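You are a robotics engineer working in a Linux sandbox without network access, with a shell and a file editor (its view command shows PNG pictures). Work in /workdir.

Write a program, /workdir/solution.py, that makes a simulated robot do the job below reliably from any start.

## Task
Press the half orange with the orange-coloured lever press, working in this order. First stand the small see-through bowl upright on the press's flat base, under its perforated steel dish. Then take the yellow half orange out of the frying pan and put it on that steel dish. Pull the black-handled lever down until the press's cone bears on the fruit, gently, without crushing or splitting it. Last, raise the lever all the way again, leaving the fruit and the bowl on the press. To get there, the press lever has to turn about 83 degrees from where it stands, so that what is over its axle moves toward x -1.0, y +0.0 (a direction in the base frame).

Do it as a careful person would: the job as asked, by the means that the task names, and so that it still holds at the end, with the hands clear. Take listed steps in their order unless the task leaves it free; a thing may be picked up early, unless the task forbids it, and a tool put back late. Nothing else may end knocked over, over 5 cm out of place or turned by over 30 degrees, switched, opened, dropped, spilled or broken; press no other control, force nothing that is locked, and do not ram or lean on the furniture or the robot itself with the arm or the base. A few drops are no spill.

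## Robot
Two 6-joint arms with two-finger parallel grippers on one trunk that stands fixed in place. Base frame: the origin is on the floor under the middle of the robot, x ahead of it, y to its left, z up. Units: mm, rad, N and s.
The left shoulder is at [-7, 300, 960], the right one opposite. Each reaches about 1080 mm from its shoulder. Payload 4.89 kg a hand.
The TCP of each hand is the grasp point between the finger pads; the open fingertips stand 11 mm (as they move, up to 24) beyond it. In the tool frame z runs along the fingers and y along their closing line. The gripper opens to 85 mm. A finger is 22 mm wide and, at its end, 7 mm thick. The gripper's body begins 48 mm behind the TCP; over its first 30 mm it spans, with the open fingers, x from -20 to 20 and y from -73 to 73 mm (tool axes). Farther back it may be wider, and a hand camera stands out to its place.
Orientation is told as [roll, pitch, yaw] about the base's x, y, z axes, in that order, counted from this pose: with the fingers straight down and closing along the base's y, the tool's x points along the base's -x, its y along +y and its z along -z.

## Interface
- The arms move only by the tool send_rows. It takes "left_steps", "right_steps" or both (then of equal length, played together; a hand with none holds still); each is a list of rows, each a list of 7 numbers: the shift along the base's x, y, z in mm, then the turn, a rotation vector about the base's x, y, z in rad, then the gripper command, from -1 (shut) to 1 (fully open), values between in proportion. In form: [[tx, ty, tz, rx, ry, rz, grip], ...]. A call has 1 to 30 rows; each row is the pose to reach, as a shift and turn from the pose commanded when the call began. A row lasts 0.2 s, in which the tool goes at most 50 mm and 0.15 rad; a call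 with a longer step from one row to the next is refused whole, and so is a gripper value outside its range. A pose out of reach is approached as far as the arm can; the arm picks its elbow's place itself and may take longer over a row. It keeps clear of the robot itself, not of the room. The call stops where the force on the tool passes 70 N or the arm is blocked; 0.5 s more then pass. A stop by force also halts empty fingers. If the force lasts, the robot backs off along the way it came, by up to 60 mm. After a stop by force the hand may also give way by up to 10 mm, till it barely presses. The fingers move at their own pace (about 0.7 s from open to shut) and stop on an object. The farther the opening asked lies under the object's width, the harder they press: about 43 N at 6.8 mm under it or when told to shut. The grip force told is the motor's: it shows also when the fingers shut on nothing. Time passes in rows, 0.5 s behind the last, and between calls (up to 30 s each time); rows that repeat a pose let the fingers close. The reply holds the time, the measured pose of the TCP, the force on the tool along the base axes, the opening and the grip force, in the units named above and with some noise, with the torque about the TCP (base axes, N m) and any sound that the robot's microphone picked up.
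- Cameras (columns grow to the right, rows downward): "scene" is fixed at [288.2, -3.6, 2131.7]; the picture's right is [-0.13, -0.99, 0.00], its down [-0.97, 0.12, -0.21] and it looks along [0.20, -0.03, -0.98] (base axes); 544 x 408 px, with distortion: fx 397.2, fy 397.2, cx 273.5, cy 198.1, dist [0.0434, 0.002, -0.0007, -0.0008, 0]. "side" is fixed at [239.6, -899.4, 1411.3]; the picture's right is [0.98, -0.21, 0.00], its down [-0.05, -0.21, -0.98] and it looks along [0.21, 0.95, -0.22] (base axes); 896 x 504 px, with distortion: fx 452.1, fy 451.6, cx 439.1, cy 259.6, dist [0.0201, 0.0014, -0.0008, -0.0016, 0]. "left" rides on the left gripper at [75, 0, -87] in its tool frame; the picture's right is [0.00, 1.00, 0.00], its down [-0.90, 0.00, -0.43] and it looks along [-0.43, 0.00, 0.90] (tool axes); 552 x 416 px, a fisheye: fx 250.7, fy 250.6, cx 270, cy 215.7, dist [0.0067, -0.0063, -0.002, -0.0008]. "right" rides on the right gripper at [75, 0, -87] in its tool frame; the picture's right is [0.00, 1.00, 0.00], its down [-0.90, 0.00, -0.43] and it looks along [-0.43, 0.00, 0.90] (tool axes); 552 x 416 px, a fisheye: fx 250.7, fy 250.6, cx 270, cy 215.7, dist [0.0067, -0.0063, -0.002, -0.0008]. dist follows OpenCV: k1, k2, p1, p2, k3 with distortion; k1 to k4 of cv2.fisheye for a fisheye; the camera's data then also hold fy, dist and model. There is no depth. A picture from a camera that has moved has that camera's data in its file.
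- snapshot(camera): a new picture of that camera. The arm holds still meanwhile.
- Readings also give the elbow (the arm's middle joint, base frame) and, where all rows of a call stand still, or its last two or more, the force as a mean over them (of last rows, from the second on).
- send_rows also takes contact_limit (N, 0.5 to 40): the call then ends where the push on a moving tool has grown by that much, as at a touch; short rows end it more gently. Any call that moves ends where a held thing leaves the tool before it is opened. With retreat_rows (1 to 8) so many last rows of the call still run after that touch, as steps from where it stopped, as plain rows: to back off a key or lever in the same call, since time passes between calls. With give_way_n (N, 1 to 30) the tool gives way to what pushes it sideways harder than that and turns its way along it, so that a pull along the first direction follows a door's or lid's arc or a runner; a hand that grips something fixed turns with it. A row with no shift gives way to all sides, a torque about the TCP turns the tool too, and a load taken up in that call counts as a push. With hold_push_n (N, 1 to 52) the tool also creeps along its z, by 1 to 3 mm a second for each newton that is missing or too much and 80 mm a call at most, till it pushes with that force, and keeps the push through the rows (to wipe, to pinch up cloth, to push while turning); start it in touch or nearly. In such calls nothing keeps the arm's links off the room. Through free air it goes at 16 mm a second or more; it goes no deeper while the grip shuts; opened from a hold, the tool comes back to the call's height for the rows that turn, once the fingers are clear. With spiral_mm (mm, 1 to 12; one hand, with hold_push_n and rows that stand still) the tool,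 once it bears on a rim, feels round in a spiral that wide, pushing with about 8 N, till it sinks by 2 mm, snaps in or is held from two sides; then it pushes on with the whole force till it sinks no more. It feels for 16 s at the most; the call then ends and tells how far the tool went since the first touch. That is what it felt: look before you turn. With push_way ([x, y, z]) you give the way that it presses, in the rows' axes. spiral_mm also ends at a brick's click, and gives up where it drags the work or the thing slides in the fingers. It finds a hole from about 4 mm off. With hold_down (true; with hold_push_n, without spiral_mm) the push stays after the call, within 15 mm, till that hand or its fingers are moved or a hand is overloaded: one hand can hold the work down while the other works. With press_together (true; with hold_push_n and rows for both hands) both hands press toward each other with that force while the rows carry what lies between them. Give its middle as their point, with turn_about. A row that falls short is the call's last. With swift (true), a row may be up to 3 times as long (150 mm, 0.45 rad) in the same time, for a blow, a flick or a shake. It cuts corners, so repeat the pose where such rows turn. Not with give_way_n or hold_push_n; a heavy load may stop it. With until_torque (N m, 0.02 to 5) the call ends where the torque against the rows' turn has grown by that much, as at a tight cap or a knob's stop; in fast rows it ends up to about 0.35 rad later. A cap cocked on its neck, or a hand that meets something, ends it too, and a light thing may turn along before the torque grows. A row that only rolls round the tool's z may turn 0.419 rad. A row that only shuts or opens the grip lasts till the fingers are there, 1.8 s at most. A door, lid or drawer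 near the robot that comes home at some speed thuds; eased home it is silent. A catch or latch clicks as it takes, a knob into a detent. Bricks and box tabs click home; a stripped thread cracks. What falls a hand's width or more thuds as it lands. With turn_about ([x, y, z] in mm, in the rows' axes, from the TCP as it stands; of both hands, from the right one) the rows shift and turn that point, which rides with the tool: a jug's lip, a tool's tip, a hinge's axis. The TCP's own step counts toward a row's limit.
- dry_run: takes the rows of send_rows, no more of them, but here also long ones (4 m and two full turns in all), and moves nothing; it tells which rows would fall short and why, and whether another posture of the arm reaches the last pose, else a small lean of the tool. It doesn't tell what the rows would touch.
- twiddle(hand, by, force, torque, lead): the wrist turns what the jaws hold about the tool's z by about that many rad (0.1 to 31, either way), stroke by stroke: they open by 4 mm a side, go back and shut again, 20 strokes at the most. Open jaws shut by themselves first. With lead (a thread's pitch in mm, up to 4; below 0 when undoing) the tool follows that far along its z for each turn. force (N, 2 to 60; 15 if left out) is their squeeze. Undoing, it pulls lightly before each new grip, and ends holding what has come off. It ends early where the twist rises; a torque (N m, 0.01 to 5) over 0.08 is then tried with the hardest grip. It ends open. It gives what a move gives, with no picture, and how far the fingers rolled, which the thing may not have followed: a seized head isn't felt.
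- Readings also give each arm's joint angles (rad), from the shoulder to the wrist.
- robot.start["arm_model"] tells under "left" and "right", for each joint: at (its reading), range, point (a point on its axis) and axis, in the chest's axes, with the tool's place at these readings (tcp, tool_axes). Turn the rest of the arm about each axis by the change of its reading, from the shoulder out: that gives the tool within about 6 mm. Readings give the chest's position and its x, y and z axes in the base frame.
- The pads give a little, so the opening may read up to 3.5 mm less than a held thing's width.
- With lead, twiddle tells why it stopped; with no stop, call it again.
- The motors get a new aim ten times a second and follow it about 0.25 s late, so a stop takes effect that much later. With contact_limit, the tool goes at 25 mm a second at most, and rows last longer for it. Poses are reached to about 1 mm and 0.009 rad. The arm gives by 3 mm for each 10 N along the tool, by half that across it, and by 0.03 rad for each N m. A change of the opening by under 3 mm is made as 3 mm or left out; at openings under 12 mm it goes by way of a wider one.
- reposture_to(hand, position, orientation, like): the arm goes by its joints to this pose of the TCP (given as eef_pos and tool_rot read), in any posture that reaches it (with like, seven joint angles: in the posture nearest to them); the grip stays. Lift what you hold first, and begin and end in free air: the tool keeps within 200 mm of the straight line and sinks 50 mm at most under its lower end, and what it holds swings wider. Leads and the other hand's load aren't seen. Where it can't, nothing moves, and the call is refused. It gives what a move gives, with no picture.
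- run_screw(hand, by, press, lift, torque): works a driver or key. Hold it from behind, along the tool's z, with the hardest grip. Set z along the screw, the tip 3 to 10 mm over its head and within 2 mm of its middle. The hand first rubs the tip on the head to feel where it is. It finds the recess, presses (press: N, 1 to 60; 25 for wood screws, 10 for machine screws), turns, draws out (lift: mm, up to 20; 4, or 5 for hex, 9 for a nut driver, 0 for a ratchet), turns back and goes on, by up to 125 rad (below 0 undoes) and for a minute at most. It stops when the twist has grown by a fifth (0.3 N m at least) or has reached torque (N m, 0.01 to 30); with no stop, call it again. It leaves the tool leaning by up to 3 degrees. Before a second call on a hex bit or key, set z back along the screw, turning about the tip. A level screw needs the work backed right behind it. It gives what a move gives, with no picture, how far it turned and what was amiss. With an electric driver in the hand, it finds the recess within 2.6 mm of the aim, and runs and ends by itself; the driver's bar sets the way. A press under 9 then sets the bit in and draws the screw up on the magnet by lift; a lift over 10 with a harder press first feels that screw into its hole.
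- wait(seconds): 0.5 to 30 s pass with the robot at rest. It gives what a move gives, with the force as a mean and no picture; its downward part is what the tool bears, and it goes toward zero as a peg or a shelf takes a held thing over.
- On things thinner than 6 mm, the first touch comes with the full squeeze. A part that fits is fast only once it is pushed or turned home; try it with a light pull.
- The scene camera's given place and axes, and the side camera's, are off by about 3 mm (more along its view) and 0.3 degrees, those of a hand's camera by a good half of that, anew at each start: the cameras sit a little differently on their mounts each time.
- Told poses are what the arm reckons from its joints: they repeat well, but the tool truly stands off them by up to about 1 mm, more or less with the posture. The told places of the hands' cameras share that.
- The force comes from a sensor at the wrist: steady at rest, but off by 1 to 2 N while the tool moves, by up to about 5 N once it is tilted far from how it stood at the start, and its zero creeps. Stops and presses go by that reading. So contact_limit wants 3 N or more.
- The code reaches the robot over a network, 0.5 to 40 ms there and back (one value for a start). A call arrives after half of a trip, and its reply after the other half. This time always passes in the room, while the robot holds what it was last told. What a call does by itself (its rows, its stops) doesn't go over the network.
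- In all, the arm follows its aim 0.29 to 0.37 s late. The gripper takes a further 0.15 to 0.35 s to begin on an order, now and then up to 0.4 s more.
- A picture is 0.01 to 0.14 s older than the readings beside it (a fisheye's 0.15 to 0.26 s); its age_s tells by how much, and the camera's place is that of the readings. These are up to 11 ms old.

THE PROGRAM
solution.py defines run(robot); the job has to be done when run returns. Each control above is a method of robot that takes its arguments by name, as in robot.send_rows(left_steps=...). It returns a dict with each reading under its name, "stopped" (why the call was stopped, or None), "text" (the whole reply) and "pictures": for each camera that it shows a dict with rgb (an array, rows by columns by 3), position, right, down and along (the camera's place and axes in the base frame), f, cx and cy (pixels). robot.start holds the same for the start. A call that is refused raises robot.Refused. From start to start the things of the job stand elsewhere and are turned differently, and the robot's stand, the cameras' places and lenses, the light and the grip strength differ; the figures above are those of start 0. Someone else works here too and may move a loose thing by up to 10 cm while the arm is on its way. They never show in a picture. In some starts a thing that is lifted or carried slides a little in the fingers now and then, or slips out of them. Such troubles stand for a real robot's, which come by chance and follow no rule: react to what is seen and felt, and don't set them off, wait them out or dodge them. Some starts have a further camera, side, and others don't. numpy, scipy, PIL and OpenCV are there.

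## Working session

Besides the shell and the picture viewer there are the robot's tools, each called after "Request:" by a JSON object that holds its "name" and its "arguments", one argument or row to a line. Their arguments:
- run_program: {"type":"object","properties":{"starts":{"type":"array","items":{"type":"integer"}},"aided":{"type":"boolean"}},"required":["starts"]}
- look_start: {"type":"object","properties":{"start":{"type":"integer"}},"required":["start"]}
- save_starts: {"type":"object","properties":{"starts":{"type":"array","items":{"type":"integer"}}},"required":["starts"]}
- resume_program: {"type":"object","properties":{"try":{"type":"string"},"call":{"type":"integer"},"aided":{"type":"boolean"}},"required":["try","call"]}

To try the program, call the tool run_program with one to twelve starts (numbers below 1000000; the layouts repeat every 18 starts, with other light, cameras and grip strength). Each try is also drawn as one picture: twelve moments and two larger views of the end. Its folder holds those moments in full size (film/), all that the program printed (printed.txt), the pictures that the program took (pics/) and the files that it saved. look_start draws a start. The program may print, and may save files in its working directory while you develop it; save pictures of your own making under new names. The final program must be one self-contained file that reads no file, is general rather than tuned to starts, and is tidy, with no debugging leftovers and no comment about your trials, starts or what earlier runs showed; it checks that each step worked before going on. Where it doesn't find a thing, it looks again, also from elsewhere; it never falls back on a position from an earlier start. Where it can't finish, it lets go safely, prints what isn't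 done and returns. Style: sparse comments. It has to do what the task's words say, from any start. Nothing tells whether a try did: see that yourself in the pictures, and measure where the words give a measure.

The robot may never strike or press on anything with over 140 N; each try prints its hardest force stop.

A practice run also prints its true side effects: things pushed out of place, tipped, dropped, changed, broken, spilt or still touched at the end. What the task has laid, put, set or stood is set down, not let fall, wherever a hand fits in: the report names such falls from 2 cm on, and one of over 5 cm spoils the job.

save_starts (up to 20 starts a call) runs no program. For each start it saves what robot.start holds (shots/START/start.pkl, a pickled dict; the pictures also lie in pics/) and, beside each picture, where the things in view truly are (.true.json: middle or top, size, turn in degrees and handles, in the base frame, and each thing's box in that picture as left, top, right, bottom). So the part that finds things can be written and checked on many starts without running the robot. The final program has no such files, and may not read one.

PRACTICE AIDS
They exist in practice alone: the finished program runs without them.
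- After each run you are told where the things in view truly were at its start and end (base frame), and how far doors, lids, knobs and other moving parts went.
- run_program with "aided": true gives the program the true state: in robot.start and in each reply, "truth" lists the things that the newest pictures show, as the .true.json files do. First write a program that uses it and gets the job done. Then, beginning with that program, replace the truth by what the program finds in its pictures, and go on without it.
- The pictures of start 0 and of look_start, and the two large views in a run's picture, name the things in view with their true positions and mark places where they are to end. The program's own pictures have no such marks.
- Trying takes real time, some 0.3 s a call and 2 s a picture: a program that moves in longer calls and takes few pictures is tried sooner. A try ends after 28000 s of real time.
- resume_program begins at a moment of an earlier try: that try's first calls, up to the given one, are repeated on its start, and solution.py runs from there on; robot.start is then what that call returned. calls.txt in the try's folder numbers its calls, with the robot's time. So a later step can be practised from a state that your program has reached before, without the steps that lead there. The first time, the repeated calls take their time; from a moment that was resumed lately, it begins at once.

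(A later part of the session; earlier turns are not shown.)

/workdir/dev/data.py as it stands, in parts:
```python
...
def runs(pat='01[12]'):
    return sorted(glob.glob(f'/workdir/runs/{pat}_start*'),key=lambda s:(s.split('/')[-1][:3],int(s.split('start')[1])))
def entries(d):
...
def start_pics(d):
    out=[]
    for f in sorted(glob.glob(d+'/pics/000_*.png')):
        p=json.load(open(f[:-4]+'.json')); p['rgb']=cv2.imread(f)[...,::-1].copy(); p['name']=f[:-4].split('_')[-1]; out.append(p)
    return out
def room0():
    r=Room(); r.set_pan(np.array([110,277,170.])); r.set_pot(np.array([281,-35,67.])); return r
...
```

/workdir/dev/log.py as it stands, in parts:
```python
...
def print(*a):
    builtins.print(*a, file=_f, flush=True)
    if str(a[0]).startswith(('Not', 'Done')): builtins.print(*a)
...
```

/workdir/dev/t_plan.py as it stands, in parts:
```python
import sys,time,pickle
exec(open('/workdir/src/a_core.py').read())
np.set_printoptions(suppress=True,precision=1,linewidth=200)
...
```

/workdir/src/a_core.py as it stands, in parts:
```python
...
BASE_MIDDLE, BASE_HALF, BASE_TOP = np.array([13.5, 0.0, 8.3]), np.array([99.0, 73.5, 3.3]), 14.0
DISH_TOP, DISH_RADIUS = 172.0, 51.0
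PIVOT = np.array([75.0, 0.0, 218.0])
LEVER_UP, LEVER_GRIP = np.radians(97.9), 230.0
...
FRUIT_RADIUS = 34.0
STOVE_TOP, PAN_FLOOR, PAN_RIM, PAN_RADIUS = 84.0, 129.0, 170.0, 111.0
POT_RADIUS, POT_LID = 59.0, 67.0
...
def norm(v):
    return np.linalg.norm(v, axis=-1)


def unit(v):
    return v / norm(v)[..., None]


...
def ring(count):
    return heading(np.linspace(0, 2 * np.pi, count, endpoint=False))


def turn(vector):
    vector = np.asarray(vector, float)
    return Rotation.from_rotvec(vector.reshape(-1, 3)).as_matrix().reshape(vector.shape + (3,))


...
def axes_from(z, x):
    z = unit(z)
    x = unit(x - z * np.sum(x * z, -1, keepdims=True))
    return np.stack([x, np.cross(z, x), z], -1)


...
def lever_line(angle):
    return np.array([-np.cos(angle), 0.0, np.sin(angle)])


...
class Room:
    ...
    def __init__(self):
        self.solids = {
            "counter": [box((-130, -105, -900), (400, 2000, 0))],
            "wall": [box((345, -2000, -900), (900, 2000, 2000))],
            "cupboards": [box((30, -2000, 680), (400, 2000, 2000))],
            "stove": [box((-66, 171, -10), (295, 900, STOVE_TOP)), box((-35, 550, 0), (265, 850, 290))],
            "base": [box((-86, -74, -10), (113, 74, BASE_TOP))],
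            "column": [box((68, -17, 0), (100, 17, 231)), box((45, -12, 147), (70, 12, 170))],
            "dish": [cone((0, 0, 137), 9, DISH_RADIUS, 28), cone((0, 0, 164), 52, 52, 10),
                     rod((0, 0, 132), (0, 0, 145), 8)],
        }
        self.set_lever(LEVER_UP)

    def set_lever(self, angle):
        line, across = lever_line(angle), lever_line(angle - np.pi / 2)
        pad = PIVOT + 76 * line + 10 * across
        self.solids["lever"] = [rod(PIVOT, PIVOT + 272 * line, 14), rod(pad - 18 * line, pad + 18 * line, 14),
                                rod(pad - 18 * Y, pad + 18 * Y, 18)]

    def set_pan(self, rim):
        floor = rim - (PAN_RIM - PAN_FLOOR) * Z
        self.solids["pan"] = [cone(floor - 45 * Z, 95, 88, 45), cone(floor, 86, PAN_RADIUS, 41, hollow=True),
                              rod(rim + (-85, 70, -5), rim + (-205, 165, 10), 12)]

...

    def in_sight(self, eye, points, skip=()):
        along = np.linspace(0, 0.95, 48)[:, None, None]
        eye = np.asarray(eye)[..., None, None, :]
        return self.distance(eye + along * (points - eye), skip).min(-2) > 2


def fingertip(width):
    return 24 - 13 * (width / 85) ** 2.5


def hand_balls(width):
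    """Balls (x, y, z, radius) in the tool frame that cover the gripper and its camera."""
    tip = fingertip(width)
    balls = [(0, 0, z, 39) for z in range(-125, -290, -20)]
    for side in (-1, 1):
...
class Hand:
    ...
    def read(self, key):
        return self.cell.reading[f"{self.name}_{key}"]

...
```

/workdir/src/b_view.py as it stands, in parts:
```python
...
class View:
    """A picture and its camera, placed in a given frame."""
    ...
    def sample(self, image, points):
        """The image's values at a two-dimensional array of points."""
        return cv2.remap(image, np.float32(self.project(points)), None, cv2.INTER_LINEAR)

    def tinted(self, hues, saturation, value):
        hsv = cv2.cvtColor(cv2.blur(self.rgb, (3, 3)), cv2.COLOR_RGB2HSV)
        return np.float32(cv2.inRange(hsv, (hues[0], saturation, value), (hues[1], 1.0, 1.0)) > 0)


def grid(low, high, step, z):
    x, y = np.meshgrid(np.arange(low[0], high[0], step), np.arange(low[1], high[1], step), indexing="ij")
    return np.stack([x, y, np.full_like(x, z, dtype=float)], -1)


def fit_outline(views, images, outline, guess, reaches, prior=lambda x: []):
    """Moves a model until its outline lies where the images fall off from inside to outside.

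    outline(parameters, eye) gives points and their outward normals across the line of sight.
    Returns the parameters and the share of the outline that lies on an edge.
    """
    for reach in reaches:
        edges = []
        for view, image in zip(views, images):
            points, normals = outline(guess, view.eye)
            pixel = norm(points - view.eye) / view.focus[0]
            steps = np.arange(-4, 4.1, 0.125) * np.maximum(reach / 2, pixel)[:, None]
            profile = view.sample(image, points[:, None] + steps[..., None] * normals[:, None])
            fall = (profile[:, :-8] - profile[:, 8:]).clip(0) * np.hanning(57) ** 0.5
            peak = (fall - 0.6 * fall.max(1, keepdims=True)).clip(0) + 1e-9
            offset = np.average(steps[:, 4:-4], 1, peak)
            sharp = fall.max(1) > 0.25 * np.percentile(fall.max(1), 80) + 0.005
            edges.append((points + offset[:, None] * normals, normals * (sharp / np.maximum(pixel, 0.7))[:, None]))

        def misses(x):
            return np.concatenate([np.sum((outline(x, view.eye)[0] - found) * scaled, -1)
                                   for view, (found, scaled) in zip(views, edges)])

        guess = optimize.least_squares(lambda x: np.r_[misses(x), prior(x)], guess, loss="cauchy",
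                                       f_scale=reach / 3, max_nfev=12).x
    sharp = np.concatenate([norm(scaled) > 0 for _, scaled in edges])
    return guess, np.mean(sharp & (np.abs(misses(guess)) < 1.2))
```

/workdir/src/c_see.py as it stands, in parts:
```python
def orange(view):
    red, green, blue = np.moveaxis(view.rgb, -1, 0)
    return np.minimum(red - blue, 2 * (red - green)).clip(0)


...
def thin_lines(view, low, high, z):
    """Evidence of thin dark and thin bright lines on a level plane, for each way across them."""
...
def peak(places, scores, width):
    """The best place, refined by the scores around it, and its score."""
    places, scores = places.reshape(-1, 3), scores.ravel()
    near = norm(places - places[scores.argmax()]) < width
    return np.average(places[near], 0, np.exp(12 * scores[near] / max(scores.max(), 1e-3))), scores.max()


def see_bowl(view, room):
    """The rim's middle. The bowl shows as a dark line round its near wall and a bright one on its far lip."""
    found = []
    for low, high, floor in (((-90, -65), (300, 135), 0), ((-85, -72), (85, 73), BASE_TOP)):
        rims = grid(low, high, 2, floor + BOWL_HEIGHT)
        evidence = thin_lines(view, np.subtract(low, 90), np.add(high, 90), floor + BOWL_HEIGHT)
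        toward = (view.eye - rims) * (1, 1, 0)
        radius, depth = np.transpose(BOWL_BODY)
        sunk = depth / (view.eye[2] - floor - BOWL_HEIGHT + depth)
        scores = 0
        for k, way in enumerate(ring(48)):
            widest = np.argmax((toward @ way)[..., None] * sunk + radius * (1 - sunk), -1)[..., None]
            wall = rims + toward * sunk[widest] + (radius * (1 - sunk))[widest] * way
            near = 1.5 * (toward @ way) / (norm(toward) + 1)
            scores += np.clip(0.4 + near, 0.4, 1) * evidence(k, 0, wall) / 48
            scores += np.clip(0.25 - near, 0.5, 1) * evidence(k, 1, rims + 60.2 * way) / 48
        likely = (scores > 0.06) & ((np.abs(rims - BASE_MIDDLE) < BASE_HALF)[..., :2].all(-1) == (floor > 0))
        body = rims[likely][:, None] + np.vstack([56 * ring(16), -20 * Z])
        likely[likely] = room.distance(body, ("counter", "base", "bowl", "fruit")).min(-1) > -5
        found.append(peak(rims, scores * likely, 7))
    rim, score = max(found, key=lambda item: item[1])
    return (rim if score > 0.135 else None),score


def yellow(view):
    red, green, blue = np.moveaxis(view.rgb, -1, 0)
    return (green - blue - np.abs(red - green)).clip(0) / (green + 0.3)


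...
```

View /workdir/v/a.jpg

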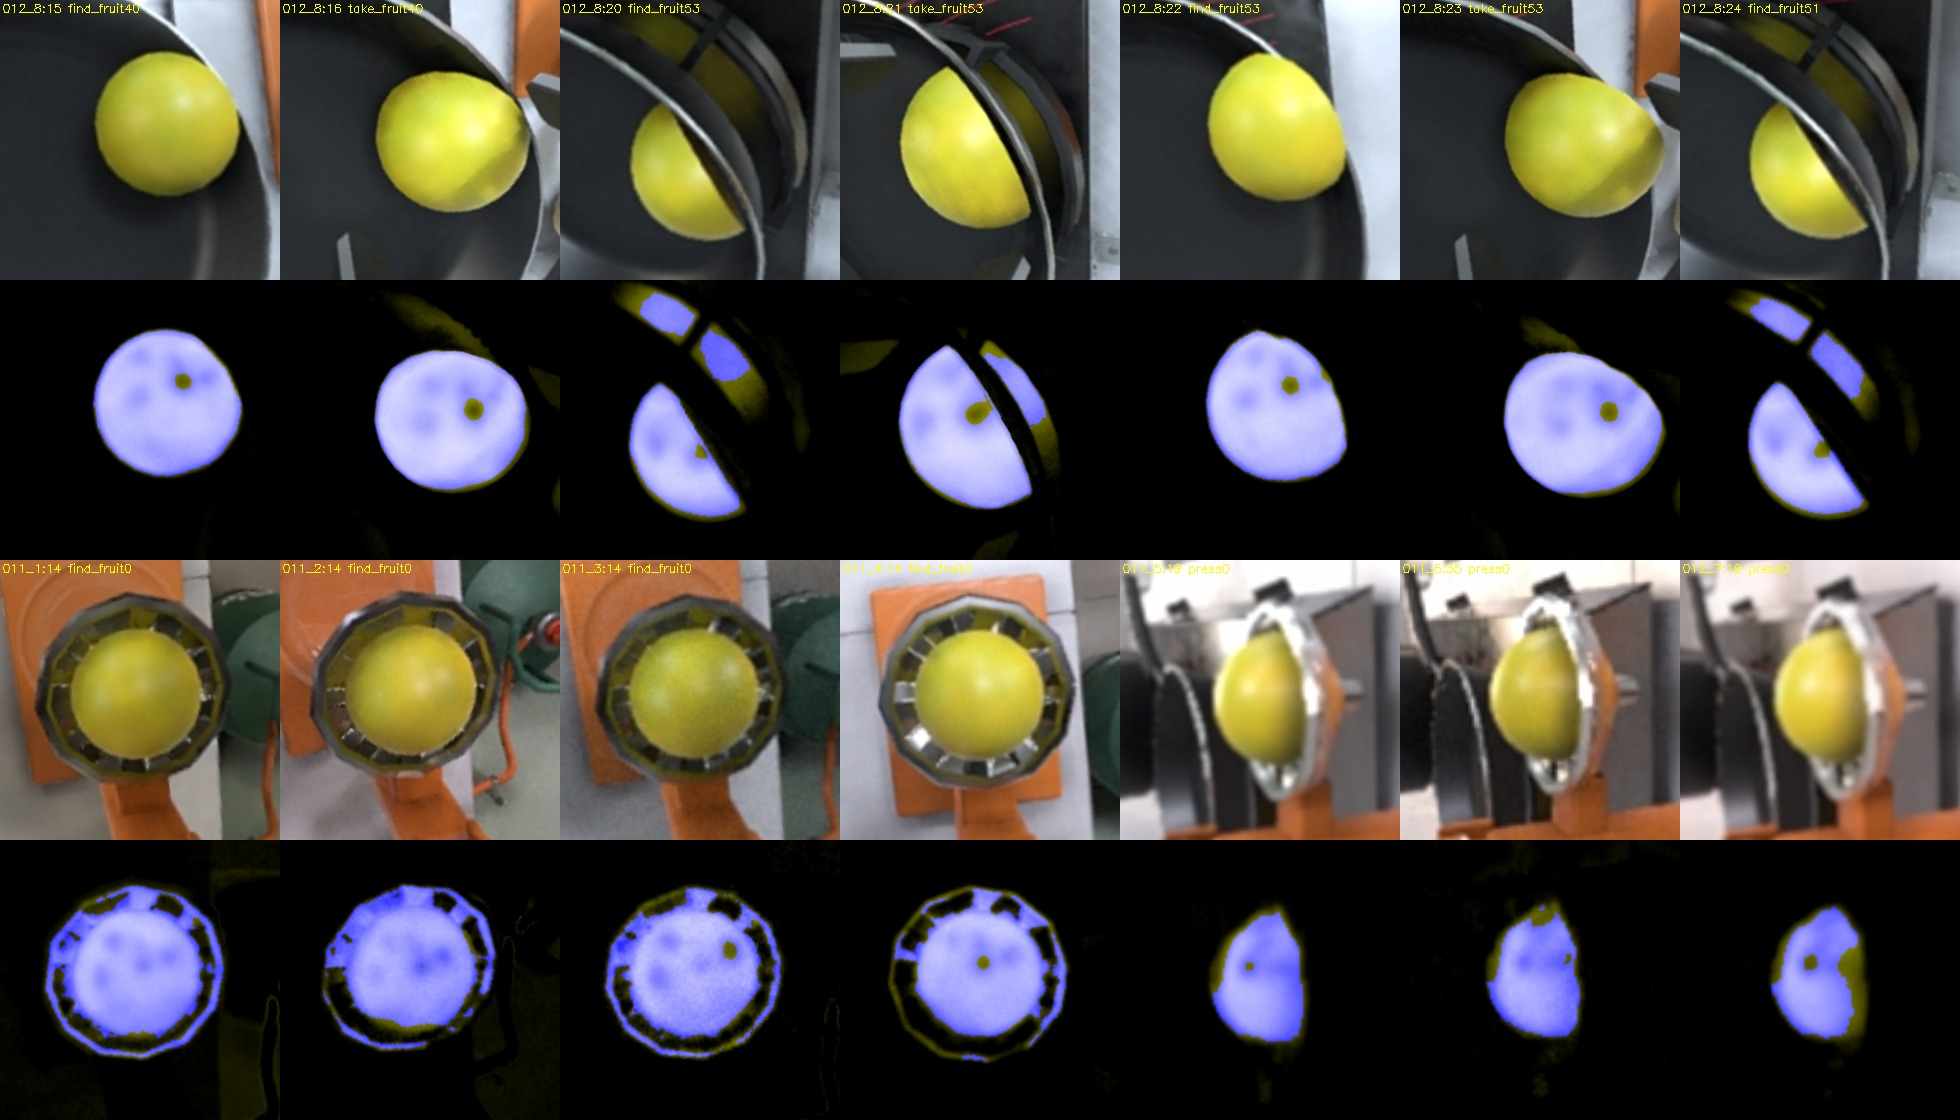

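```bash
cd /workdir && python3 - <<'E'
s=open('src/c_see.py').read()
s=s.replace('''        likely[likely] = room.distance(body, ("counter", "base", "bowl", "fruit")).min(-1) > -5
''','''        skip = ("counter", "base", "bowl", "fruit")
        likely[likely] = ((room.distance(body, skip).min(-1) > -5)
                          & (room.in_sight(view.eye, body[:, :16:2], skip).mean(-1) > 0.45))
''').replace("    return (rim if score > 0.135 else None),score","    return rim if score > 0.135 else None")
s=s.replace('''    likely = (scores > 0.06)''','''    likely = (scores > 0.09)''')
s=s[:s.index("def yellow(")]+'''def see_pan(view):
    """The middle of the frying pan's bright rim."""
    low, high = np.array([-30, 190]), np.array([260, 480])
    rims = grid(low, high, 2, PAN_RIM)
    evidence = thin_lines(view, low - 120, high + 120, PAN_RIM)
    rim, score = peak(rims, np.mean([evidence(k, 1, rims + PAN_LINE * way) for k, way in enumerate(ring(48))], 0), 7)
    return (rim if score > 0.17 else None),score
PAN_LINE=111


def see_pot(views):
    plane = grid((-200, -200), (450, 300), 3, POT_LID - 12)
    votes = sum(view.sample(view.tinted((34, 47), 0.3, 0.3), plane) for view in views)
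    radius = norm(grid((-78, -78), (79, 79), 3, 0))
    inside, around = radius < POT_RADIUS - 3, (radius > POT_RADIUS + 5) & (radius < 78)
    lid, score = peak(plane, cv2.filter2D(votes, -1, np.float32(inside / inside.sum() - around / around.sum())), 20)
    return (lid + 12 * Z if score > 0.8 else None),score


def see_lever(view):
    """The lever's angle, from its orange arm."""
    angles = np.radians(np.arange(0, 110, 0.5))
    line, across = (np.array([lever_line(angle + extra) for angle in angles])[:, None] for extra in (0, np.pi / 2))
    arm = PIVOT + np.linspace(115, 175, 16)[:, None] * line
    left, middle, right = (view.sample(orange(view), arm + side * across).mean(-1) for side in (-22, 0, 22))
    scores = (middle - np.maximum(left, right)).clip(0)
    return (np.average(angles, 0, (scores - 0.6 * scores.max()).clip(0)) if scores.max() > 0.1 else None),scores.max()


def yellow(view):
    red, green, blue = np.moveaxis(view.rgb, -1, 0)
    return (green - blue - np.abs(red - green)).clip(0)


def dome_axis(tilt):
    return turn(np.r_[tilt, 0] / FRUIT_RADIUS)[:, 2]


def fruit_outline(place, eye):
    face, axis = place[:3], dome_axis(place[3:])
    sine = min(FRUIT_RADIUS / norm(face - eye), 0.9)
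    normals = (np.sqrt(1 - sine ** 2) * ring(60) - sine * Z) @ axes_from(face - eye, X + 0.1 * Y).T
    return face + FRUIT_RADIUS * unit(normals - 0.999 * axis * np.minimum(normals @ axis, 0)[:, None]), normals


def fruit_guesses(view):
    """Rough middles of the yellow patches that have the fruit's size at some resting height."""
    mask = view.tinted((46, 72), 0.45, 0.2)
    mask *= view.rgb[..., 1] > 0.5 * np.percentile(np.r_[0, view.rgb[..., 1][mask > 0]], 90)
    mask = cv2.morphologyEx(np.uint8(mask), cv2.MORPH_OPEN, np.ones((3, 3)))
    contours, _ = cv2.findContours(mask, cv2.RETR_EXTERNAL, cv2.CHAIN_APPROX_NONE)
    for contour in sorted(contours, key=cv2.contourArea, reverse=True)[:3]:
        rays = view.ray(contour[:, 0])
        way = unit(rays.mean(0))
        for floor in (PAN_FLOOR, DISH_TOP, STOVE_TOP, BASE_TOP, 0):
            distance = (floor + 12 - view.eye[2]) / way[2]
            if 25 < distance * np.percentile(norm(rays - way), 75) < 44:
                yield view.eye + distance * way, floor


def see_fruit(view, room):
    """The middle of the cut face and the axis of the dome, for a fruit at rest."""
    image, best, most = yellow(view), None, 0.62
    guesses = [(middle, floor) for middle, floor in fruit_guesses(view) if room.floor(middle) == floor]
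    for lean in (0, 0.7):
        for (middle, floor), way in itertools.product(guesses, ring(6 if lean else 1)):
            def resting(x):
                lift = FRUIT_RADIUS * np.sin(min(norm(x[3:]) / FRUIT_RADIUS, np.pi / 2))
                return np.r_[2 * (x[2] - floor - 2 - lift), x[3:] * (0.02 if lean else 10)]

            tilt = FRUIT_RADIUS * lean * way[:2]
            guess = np.r_[middle - 10 * dome_axis(tilt) + 24 * lean * unit(view.eye - middle), tilt]
            place, share = fit_outline([view], [image], fruit_outline, guess, (10, 5, 2), resting)
            if share > most + 0.1 * lean:
                best, most = (place[:3], dome_axis(place[3:])), share
        if most > 0.85:
            break
    return best,most
'''
open('src/c_see.py','w').write(s)
s=open('src/a_core.py').read()
s=s.replace('''    def in_sight(self, eye, points, skip=()):
        along = np.linspace(0, 0.95, 48)[:, None, None]
        eye = np.asarray(eye)[..., None, None, :]
        return self.distance(eye + along * (points - eye), skip).min(-2) > 2
''','''    def in_sight(self, eye, points, skip=()):
        return self.distance(np.linspace(points, eye, 40)[2:], skip).min(0) > 2

    def floor(self, point):
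        """The height of the top surface under a point."""
        x, y, z = point
        if self.pan is not None and norm((point - self.pan)[:2]) < PAN_RADIUS:
            return PAN_FLOOR
        if np.hypot(x, y) < DISH_RADIUS and z > DISH_TOP:
            return DISH_TOP
        if (np.abs(point - BASE_MIDDLE) < BASE_HALF)[:2].all():
            return BASE_TOP
        return STOVE_TOP if x > -66 and y > 171 else 0
''').replace('''        self.set_lever(LEVER_UP)
''','''        self.pan = None
        self.set_lever(LEVER_UP)
''').replace('''        floor = rim - (PAN_RIM''','''        self.pan, floor = rim, rim - (PAN_RIM''')
open('src/a_core.py','w').write(s)
E
cat > /tmp/a.py <<'E'
exec(open('/workdir/dev/data.py').read())
room=room0(); R={}; np.set_printoptions(precision=2)
def add(k,r): R.setdefault(k,[]).append(r)
for d in runs():
    E=entries(d); fr=E[0]['true_frame']; S={p['name']:View(p,fr) for p in start_pics(d)}
    p,s=see_pot([S['left'],S['right'],S['scene'],E[0]['view'],E[1]['view']]); add('pot',[*p[:2],s])
    for i,e in enumerate(E):
        v=e['view']
        if e['camera']=='right' and (i==0 or i>len(E)-5):
            a,s=see_lever(v); now=e['truth']['press lever']['now']
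            if a is None: print('lever',e['tag'],now,s)
            else: add(('lever',now>50),[np.degrees(a)-now,s])
        if i==1 or (e['who'] in('find_fruit','take_fruit') and e['fruit'][1]>250):
            p,s=see_pan(v)
            if p is None: print('pan',e['tag'],s)
            else: add(('pan',e['who']),[*p[:2],s])
        if e['fruit'] is None or (e['who'] not in('find_fruit','take_fruit') and i!=len(E)-1): continue
        c=e['fruit']; t=time.time(); f,s=see_fruit(v,room); t=time.time()-t
        if e['ftilt']>3 or f is None: print(e['tag'],e['ftilt'],c,f,f and np.degrees(np.arccos(f[1][2])).round(),round(s,2),round(t,2)); continue
        add((e['who'],c[2]>150),[*(f[0]-c),np.degrees(np.arccos(f[1][2])),s,t])
for k,r in R.items(): print(k,len(r),np.mean(r,0),np.std(r,0),np.min(r,0),np.max(r,0))
E
python3 /tmp/a.py
```

```text
011_3:19 0 [ -2.   0. 172.] None None 0.62 0.0
012_8:15 40 [ 74. 211. 123.] (array([ 68.01, 200.24, 146.86]), array([-0., -0.,  1.])) 0.0 1.0 0.04
012_8:16 40 [ 74. 211. 123.] (array([ 68.53, 200.05, 148.97]), array([0.31, 0.55, 0.78])) 39.0 1.0 0.24
012_8:20 53 [ 78. 216. 121.] (array([ 80.24, 208.57, 147.54]), array([0.38, 0.7 , 0.61])) 53.0 0.98 0.22
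012_8:21 53 [ 78. 216. 121.] (array([ 72.79, 203.82, 154.38]), array([0.36, 0.72, 0.59])) 54.0 1.0 0.25
012_8:22 53 [ 74. 212. 121.] (array([ 67.07, 199.1 , 154.24]), array([0.39, 0.71, 0.59])) 54.0 1.0 0.25
012_8:23 53 [ 74. 212. 121.] (array([ 66.65, 198.34, 154.57]), array([0.39, 0.71, 0.59])) 54.0 1.0 0.24
012_8:24 51 [ 74. 212. 121.] (array([ 73.61, 203.84, 148.95]), array([0.4 , 0.68, 0.61])) 52.0 1.0 0.25
012_8:25 51 [ 74. 212. 121.] (array([ 66.69, 199.27, 154.  ]), array([0.38, 0.69, 0.61])) 52.0 1.0 0.22
012_8:26 51 [ 74. 212. 121.] (array([ 74.45, 204.45, 148.11]), array([0.38, 0.67, 0.64])) 50.0 1.0 0.24
012_8:27 51 [ 74. 212. 121.] (array([ 67.4 , 199.4 , 154.04]), array([0.38, 0.69, 0.61])) 52.0 1.0 0.24
012_8:28 50 [ 74. 213. 121.] (array([ 73.38, 204.44, 148.73]), array([0.47, 0.7 , 0.54])) 58.0 1.0 0.23
012_8:29 50 [ 74. 213. 121.] (array([ 67.55, 199.7 , 153.58]), array([0.38, 0.69, 0.62])) 52.0 1.0 0.24
pot 18 [285.77 -32.52   2.76] [5.79 3.39 0.37] [269.98 -41.75   2.07] [294.3  -27.5    3.29]
('lever', True) 35 [0.55 0.43] [0.62 0.05] [-0.44  0.32] [1.83 0.51]
('pan', 'survey') 18 [106.55 272.96   0.39] [0.95 1.52 0.05] [104.28 270.08   0.29] [108.03 276.16   0.47]
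('pan', 'find_fruit') 20 [110.02 274.19   0.47] [1.36 1.14 0.08] [106.88 272.04   0.26] [112.   275.95   0.55]
('find_fruit', np.False_) 20 [ 0.53 -0.7  -1.82  0.    1.    0.04] [1.24 1.03 1.26 0.   0.   0.  ] [-2.9  -2.42 -3.8   0.    1.    0.03] [2.47 0.83 1.79 0.   1.   0.05]
('pan', 'take_fruit') 20 [108.81 274.56   0.37] [1.23 1.44 0.06] [105.96 272.03   0.26] [110.02 277.16   0.49]
('take_fruit', np.False_) 20 [-0.02 -0.28 -1.04  0.    1.    0.04] [0.98 1.43 1.19 0.   0.   0.  ] [-2.07 -2.68 -2.63  0.    1.    0.03] [1.89 2.99 2.1  0.01 1.   0.05]
('find_fruit', np.True_) 17 [ 0.68 -0.8  -6.24  0.    0.99  0.04] [1.74 1.49 1.83 0.   0.02 0.01] [-3.17 -3.36 -9.56  0.    0.92  0.03] [ 3.22  2.81 -1.96  0.01  1.    0.05]
('lever', False) 34 [2.03 0.48] [0.43 0.05] [1.42 0.38] [2.89 0.6 ]
('press', np.True_) 16 [-0.34  9.78 -3.15  3.21  0.84  0.18] [ 1.71  4.67  1.97 12.4   0.06  0.08] [-3.2   3.98 -8.07  0.    0.77  0.03] [ 2.98 24.77 -0.08 51.23  1.    0.26]
```

```bash
cd /workdir && python3 - <<'E'
s=open('src/c_see.py').read()
a=s.index("def dome_axis("); b=s.index("def fruit_guesses")
s=s[:a]+'''def dome_outline(face, axis, eye):
    sine = min(FRUIT_RADIUS / norm(face - eye), 0.9)
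    normals = (np.sqrt(1 - sine ** 2) * ring(60) - sine * Z) @ axes_from(face - eye, X + 0.1 * Y).T
    return face + FRUIT_RADIUS * unit(normals - 0.999 * axis * np.minimum(normals @ axis, 0)[:, None]), normals


'''+s[b:]
s=s[:s.index("def see_fruit(")]+'''def resting(place, floor):
    """Face and axis of a half fruit at x, y whose low edge is on the floor; further values tilt it."""
    tilt = np.r_[place[2:], 0, 0, 0][:3] / FRUIT_RADIUS
    return np.r_[place[:2], floor + FRUIT_RADIUS * np.sin(min(norm(tilt), np.pi / 2))], turn(tilt)[:, 2]


def see_fruit(view, room):
    """The middle of the cut face and the axis of the dome."""
    image, best, most = yellow(view), None, 0.7
    guesses = [(middle, floor) for middle, floor in fruit_guesses(view) if room.floor(middle) == floor]
    for (middle, floor), tilt in itertools.product(guesses, [(), *(24 * ring(6)[:, :2])]):
        face, axis = resting(np.r_[0, 0, tilt], floor)
        start = middle + (view.eye - middle) * (face[2] - floor) / (view.eye[2] - middle[2]) - 10 * axis
        place, share = fit_outline([view], [image], lambda x, eye: dome_outline(*resting(x, floor), eye),
                                   np.r_[start[:2], tilt], (10, 5, 2))
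        if share - 0.05 * len(tilt) > most:
            best, most = resting(place, floor), share - 0.05 * len(tilt)
        if most > 0.89:
            break
    return best,most


def see_held_fruit(view, face, axis):
    face, share = fit_outline([view], [yellow(view)], lambda x, eye: dome_outline(x, axis, eye), face, (12, 6, 2))
    return (face if share > 0.45 else None),share
'''
open('src/c_see.py','w').write(s)
s=open('src/b_view.py').read()
s=s.replace(", prior=lambda x: []","").replace('''optimize.least_squares(lambda x: np.r_[misses(x), prior(x)], guess, loss="cauchy",
                                       f_scale=reach / 3, max_nfev=12).x''','''optimize.least_squares(misses, guess, loss="cauchy", f_scale=reach / 3, max_nfev=12).x''')
open('src/b_view.py','w').write(s)
E
cat > /tmp/a.py <<'E'
exec(open('/workdir/dev/data.py').read())
room=room0(); R={}; np.set_printoptions(precision=2)
def add(k,r): R.setdefault(k,[]).append(r)
for n,d in enumerate(runs()+runs('01[456]')):
    E=entries(d); fr=E[0]['true_frame']
    for i,e in enumerate(E):
        v=e['view']
        if n<18 and n%2 and (i==1 or (e['who'] in('find_fruit','take_fruit') and e['fruit'][1]>250)):
          for PAN_RIM,PAN_LINE in ((170,111),(172,111),(172,110),(174,110)):
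            p,s=see_pan(v)
            if p is not None: add(('pan',e['who'],PAN_RIM,PAN_LINE),[*p[:2],s])
        if e['fruit'] is not None and e['camera']=='left' and (e['who']=='carry_fruit' or (n>=18 and i>10)) and e['width']<68 and norm(e['fruit']-e['pose'][0])<30:
            p,r=e['pose']; f,s=see_held_fruit(v,p+14*r[:,2],-r[:,2])
            if f is None: print('held',e['tag'],s)
            else: add(('held',n>=18),[*(f-e['fruit']),*((f-p)@r),s])
        if e['fruit'] is None or (e['who'] not in('find_fruit','take_fruit') and i!=len(E)-1): continue
        c=e['fruit']; t=time.time(); f,s=see_fruit(v,room); t=time.time()-t
        if e['ftilt']>3 or f is None: print(e['tag'],e['ftilt'],c,f and f[0],f and np.degrees(np.arccos(f[1][2])).round(),round(s,2),round(t,2)); continue
        add((e['who'],c[2]>150),[*(f[0]-c),np.degrees(np.arccos(f[1][2])),s,t])
for k,r in R.items(): print(k,len(r),np.mean(r,0),np.std(r,0),np.min(r,0),np.max(r,0))
E
python3 /tmp/a.py
```

```text
011_3:19 0 [ -2.   0. 172.] None None 0.7 0.0
012_8:15 40 [ 74. 211. 123.] [ 67.95 200.26 147.82] 34.0 0.9 0.06
012_8:16 40 [ 74. 211. 123.] [ 68.5  200.23 149.11] 36.0 0.88 0.21
012_8:20 53 [ 78. 216. 121.] None None 0.7 0.21
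012_8:21 53 [ 78. 216. 121.] None None 0.7 0.19
012_8:22 53 [ 74. 212. 121.] [ 66.96 198.78 156.89] 55.0 0.9 0.1
012_8:23 53 [ 74. 212. 121.] [ 66.12 198.65 155.34] 51.0 0.8 0.2
012_8:24 51 [ 74. 212. 121.] None None 0.7 0.2
012_8:25 51 [ 74. 212. 121.] [ 66.42 199.52 154.38] 48.0 0.75 0.18
012_8:26 51 [ 74. 212. 121.] None None 0.7 0.18
012_8:27 51 [ 74. 212. 121.] [ 67.15 199.67 154.41] 48.0 0.82 0.19
012_8:28 50 [ 74. 213. 121.] None None 0.7 0.21
012_8:29 50 [ 74. 213. 121.] [ 67.29 199.95 153.98] 47.0 0.73 0.23
('find_fruit', np.False_) 23 [ 0.21 -0.73  0.    0.    1.    0.02] [1.27 0.95 0.   0.   0.   0.  ] [-3.12 -2.36  0.    0.    1.    0.01] [2.37 0.86 0.   0.   1.   0.03]
('take_fruit', np.False_) 23 [-0.46 -0.38  0.    0.    1.    0.02] [0.84 1.35 0.   0.   0.01 0.  ] [-2.46 -2.67  0.    0.    0.95  0.02] [1.49 2.96 0.   0.   1.   0.03]
('held', False) 36 [ 1.47 -0.58 -4.48 -1.6  -0.29 22.53  0.69] [1.14 1.52 1.36 1.15 1.26 1.37 0.09] [-1.74 -4.02 -7.34 -3.7  -2.47 18.89  0.55] [ 3.77  2.6  -0.59  0.88  2.82 26.17  0.95]
('find_fruit', np.True_) 17 [-1.15  0.43  0.    0.    0.93  0.06] [1.38 1.29 0.   0.   0.08 0.07] [-3.3  -2.08  0.    0.    0.73  0.01] [1.29 3.06 0.   0.   1.   0.19]
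('press', np.True_) 16 [-0.79  1.03  0.    0.    0.8   0.18] [1.54 3.54 0.   0.   0.06 0.04] [-3.62 -5.88  0.    0.    0.72  0.02] [2.26 9.77 0.   0.   1.   0.22]
('pan', 'survey', 170, 111) 9 [106.88 272.4    0.39] [0.94 1.49 0.04] [106.   270.08   0.33] [108.03 274.55   0.43]
('pan', 'survey', 172, 111) 9 [105.96 271.37   0.41] [0.83 1.82 0.03] [104.57 269.82   0.34] [107.85 273.95   0.44]
('pan', 'survey', 172, 110) 9 [104.81 271.13   0.39] [0.91 1.61 0.04] [103.99 269.86   0.31] [106.02 273.74   0.46]
('pan', 'survey', 174, 110) 9 [103.82 269.82   0.42] [0.89 1.67 0.03] [102.37 267.99   0.36] [105.77 272.     0.46]
('pan', 'find_fruit', 170, 111) 11 [110.34 274.37   0.47] [1.03 1.   0.07] [108.06 272.98   0.3 ] [112.   275.94   0.55]
('pan', 'find_fruit', 172, 111) 11 [110.31 273.29   0.43] [0.86 0.98 0.05] [108.62 272.08   0.33] [111.99 275.06   0.49]
('pan', 'find_fruit', 172, 110) 11 [110.12 274.26   0.49] [1.01 1.   0.07] [108.01 272.78   0.32] [111.99 275.92   0.56]
('pan', 'find_fruit', 174, 110) 11 [110.1  273.17   0.42] [0.85 0.93 0.06] [108.49 272.07   0.32] [111.97 274.71   0.49]
('pan', 'take_fruit', 170, 111) 11 [109.13 274.16   0.38] [1.16 1.47 0.06] [106.25 272.03   0.26] [110.02 276.81   0.49]
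('pan', 'take_fruit', 172, 111) 11 [109.49 272.75   0.28] [1.13 1.94 0.07] [107.76 270.53   0.21] [111.27 276.     0.43]
('pan', 'take_fruit', 172, 110) 11 [108.69 273.39   0.32] [1.13 1.53 0.05] [106.12 272.02   0.26] [110.   276.11   0.41]
('pan', 'take_fruit', 174, 110) 11 [108.73 271.96   0.25] [0.99 1.93 0.04] [106.53 270.1    0.19] [110.01 275.83   0.36]
('held', True) 38 [ 2.98 -0.95 -3.74 -1.58 -1.3  18.28  0.64] [0.34 0.75 0.85 0.33 0.19 1.   0.05] [ 2.29 -2.46 -5.28 -2.28 -1.72 16.14  0.58] [ 3.7  -0.04 -2.12 -1.   -0.95 20.23  0.73]
('run', np.False_) 3 [-0.35 -1.18  0.    0.    1.    0.02] [0.12 0.06 0.   0.   0.   0.  ] [-0.49 -1.26  0.    0.    1.    0.02] [-0.2  -1.12  0.    0.    1.    0.02]
```

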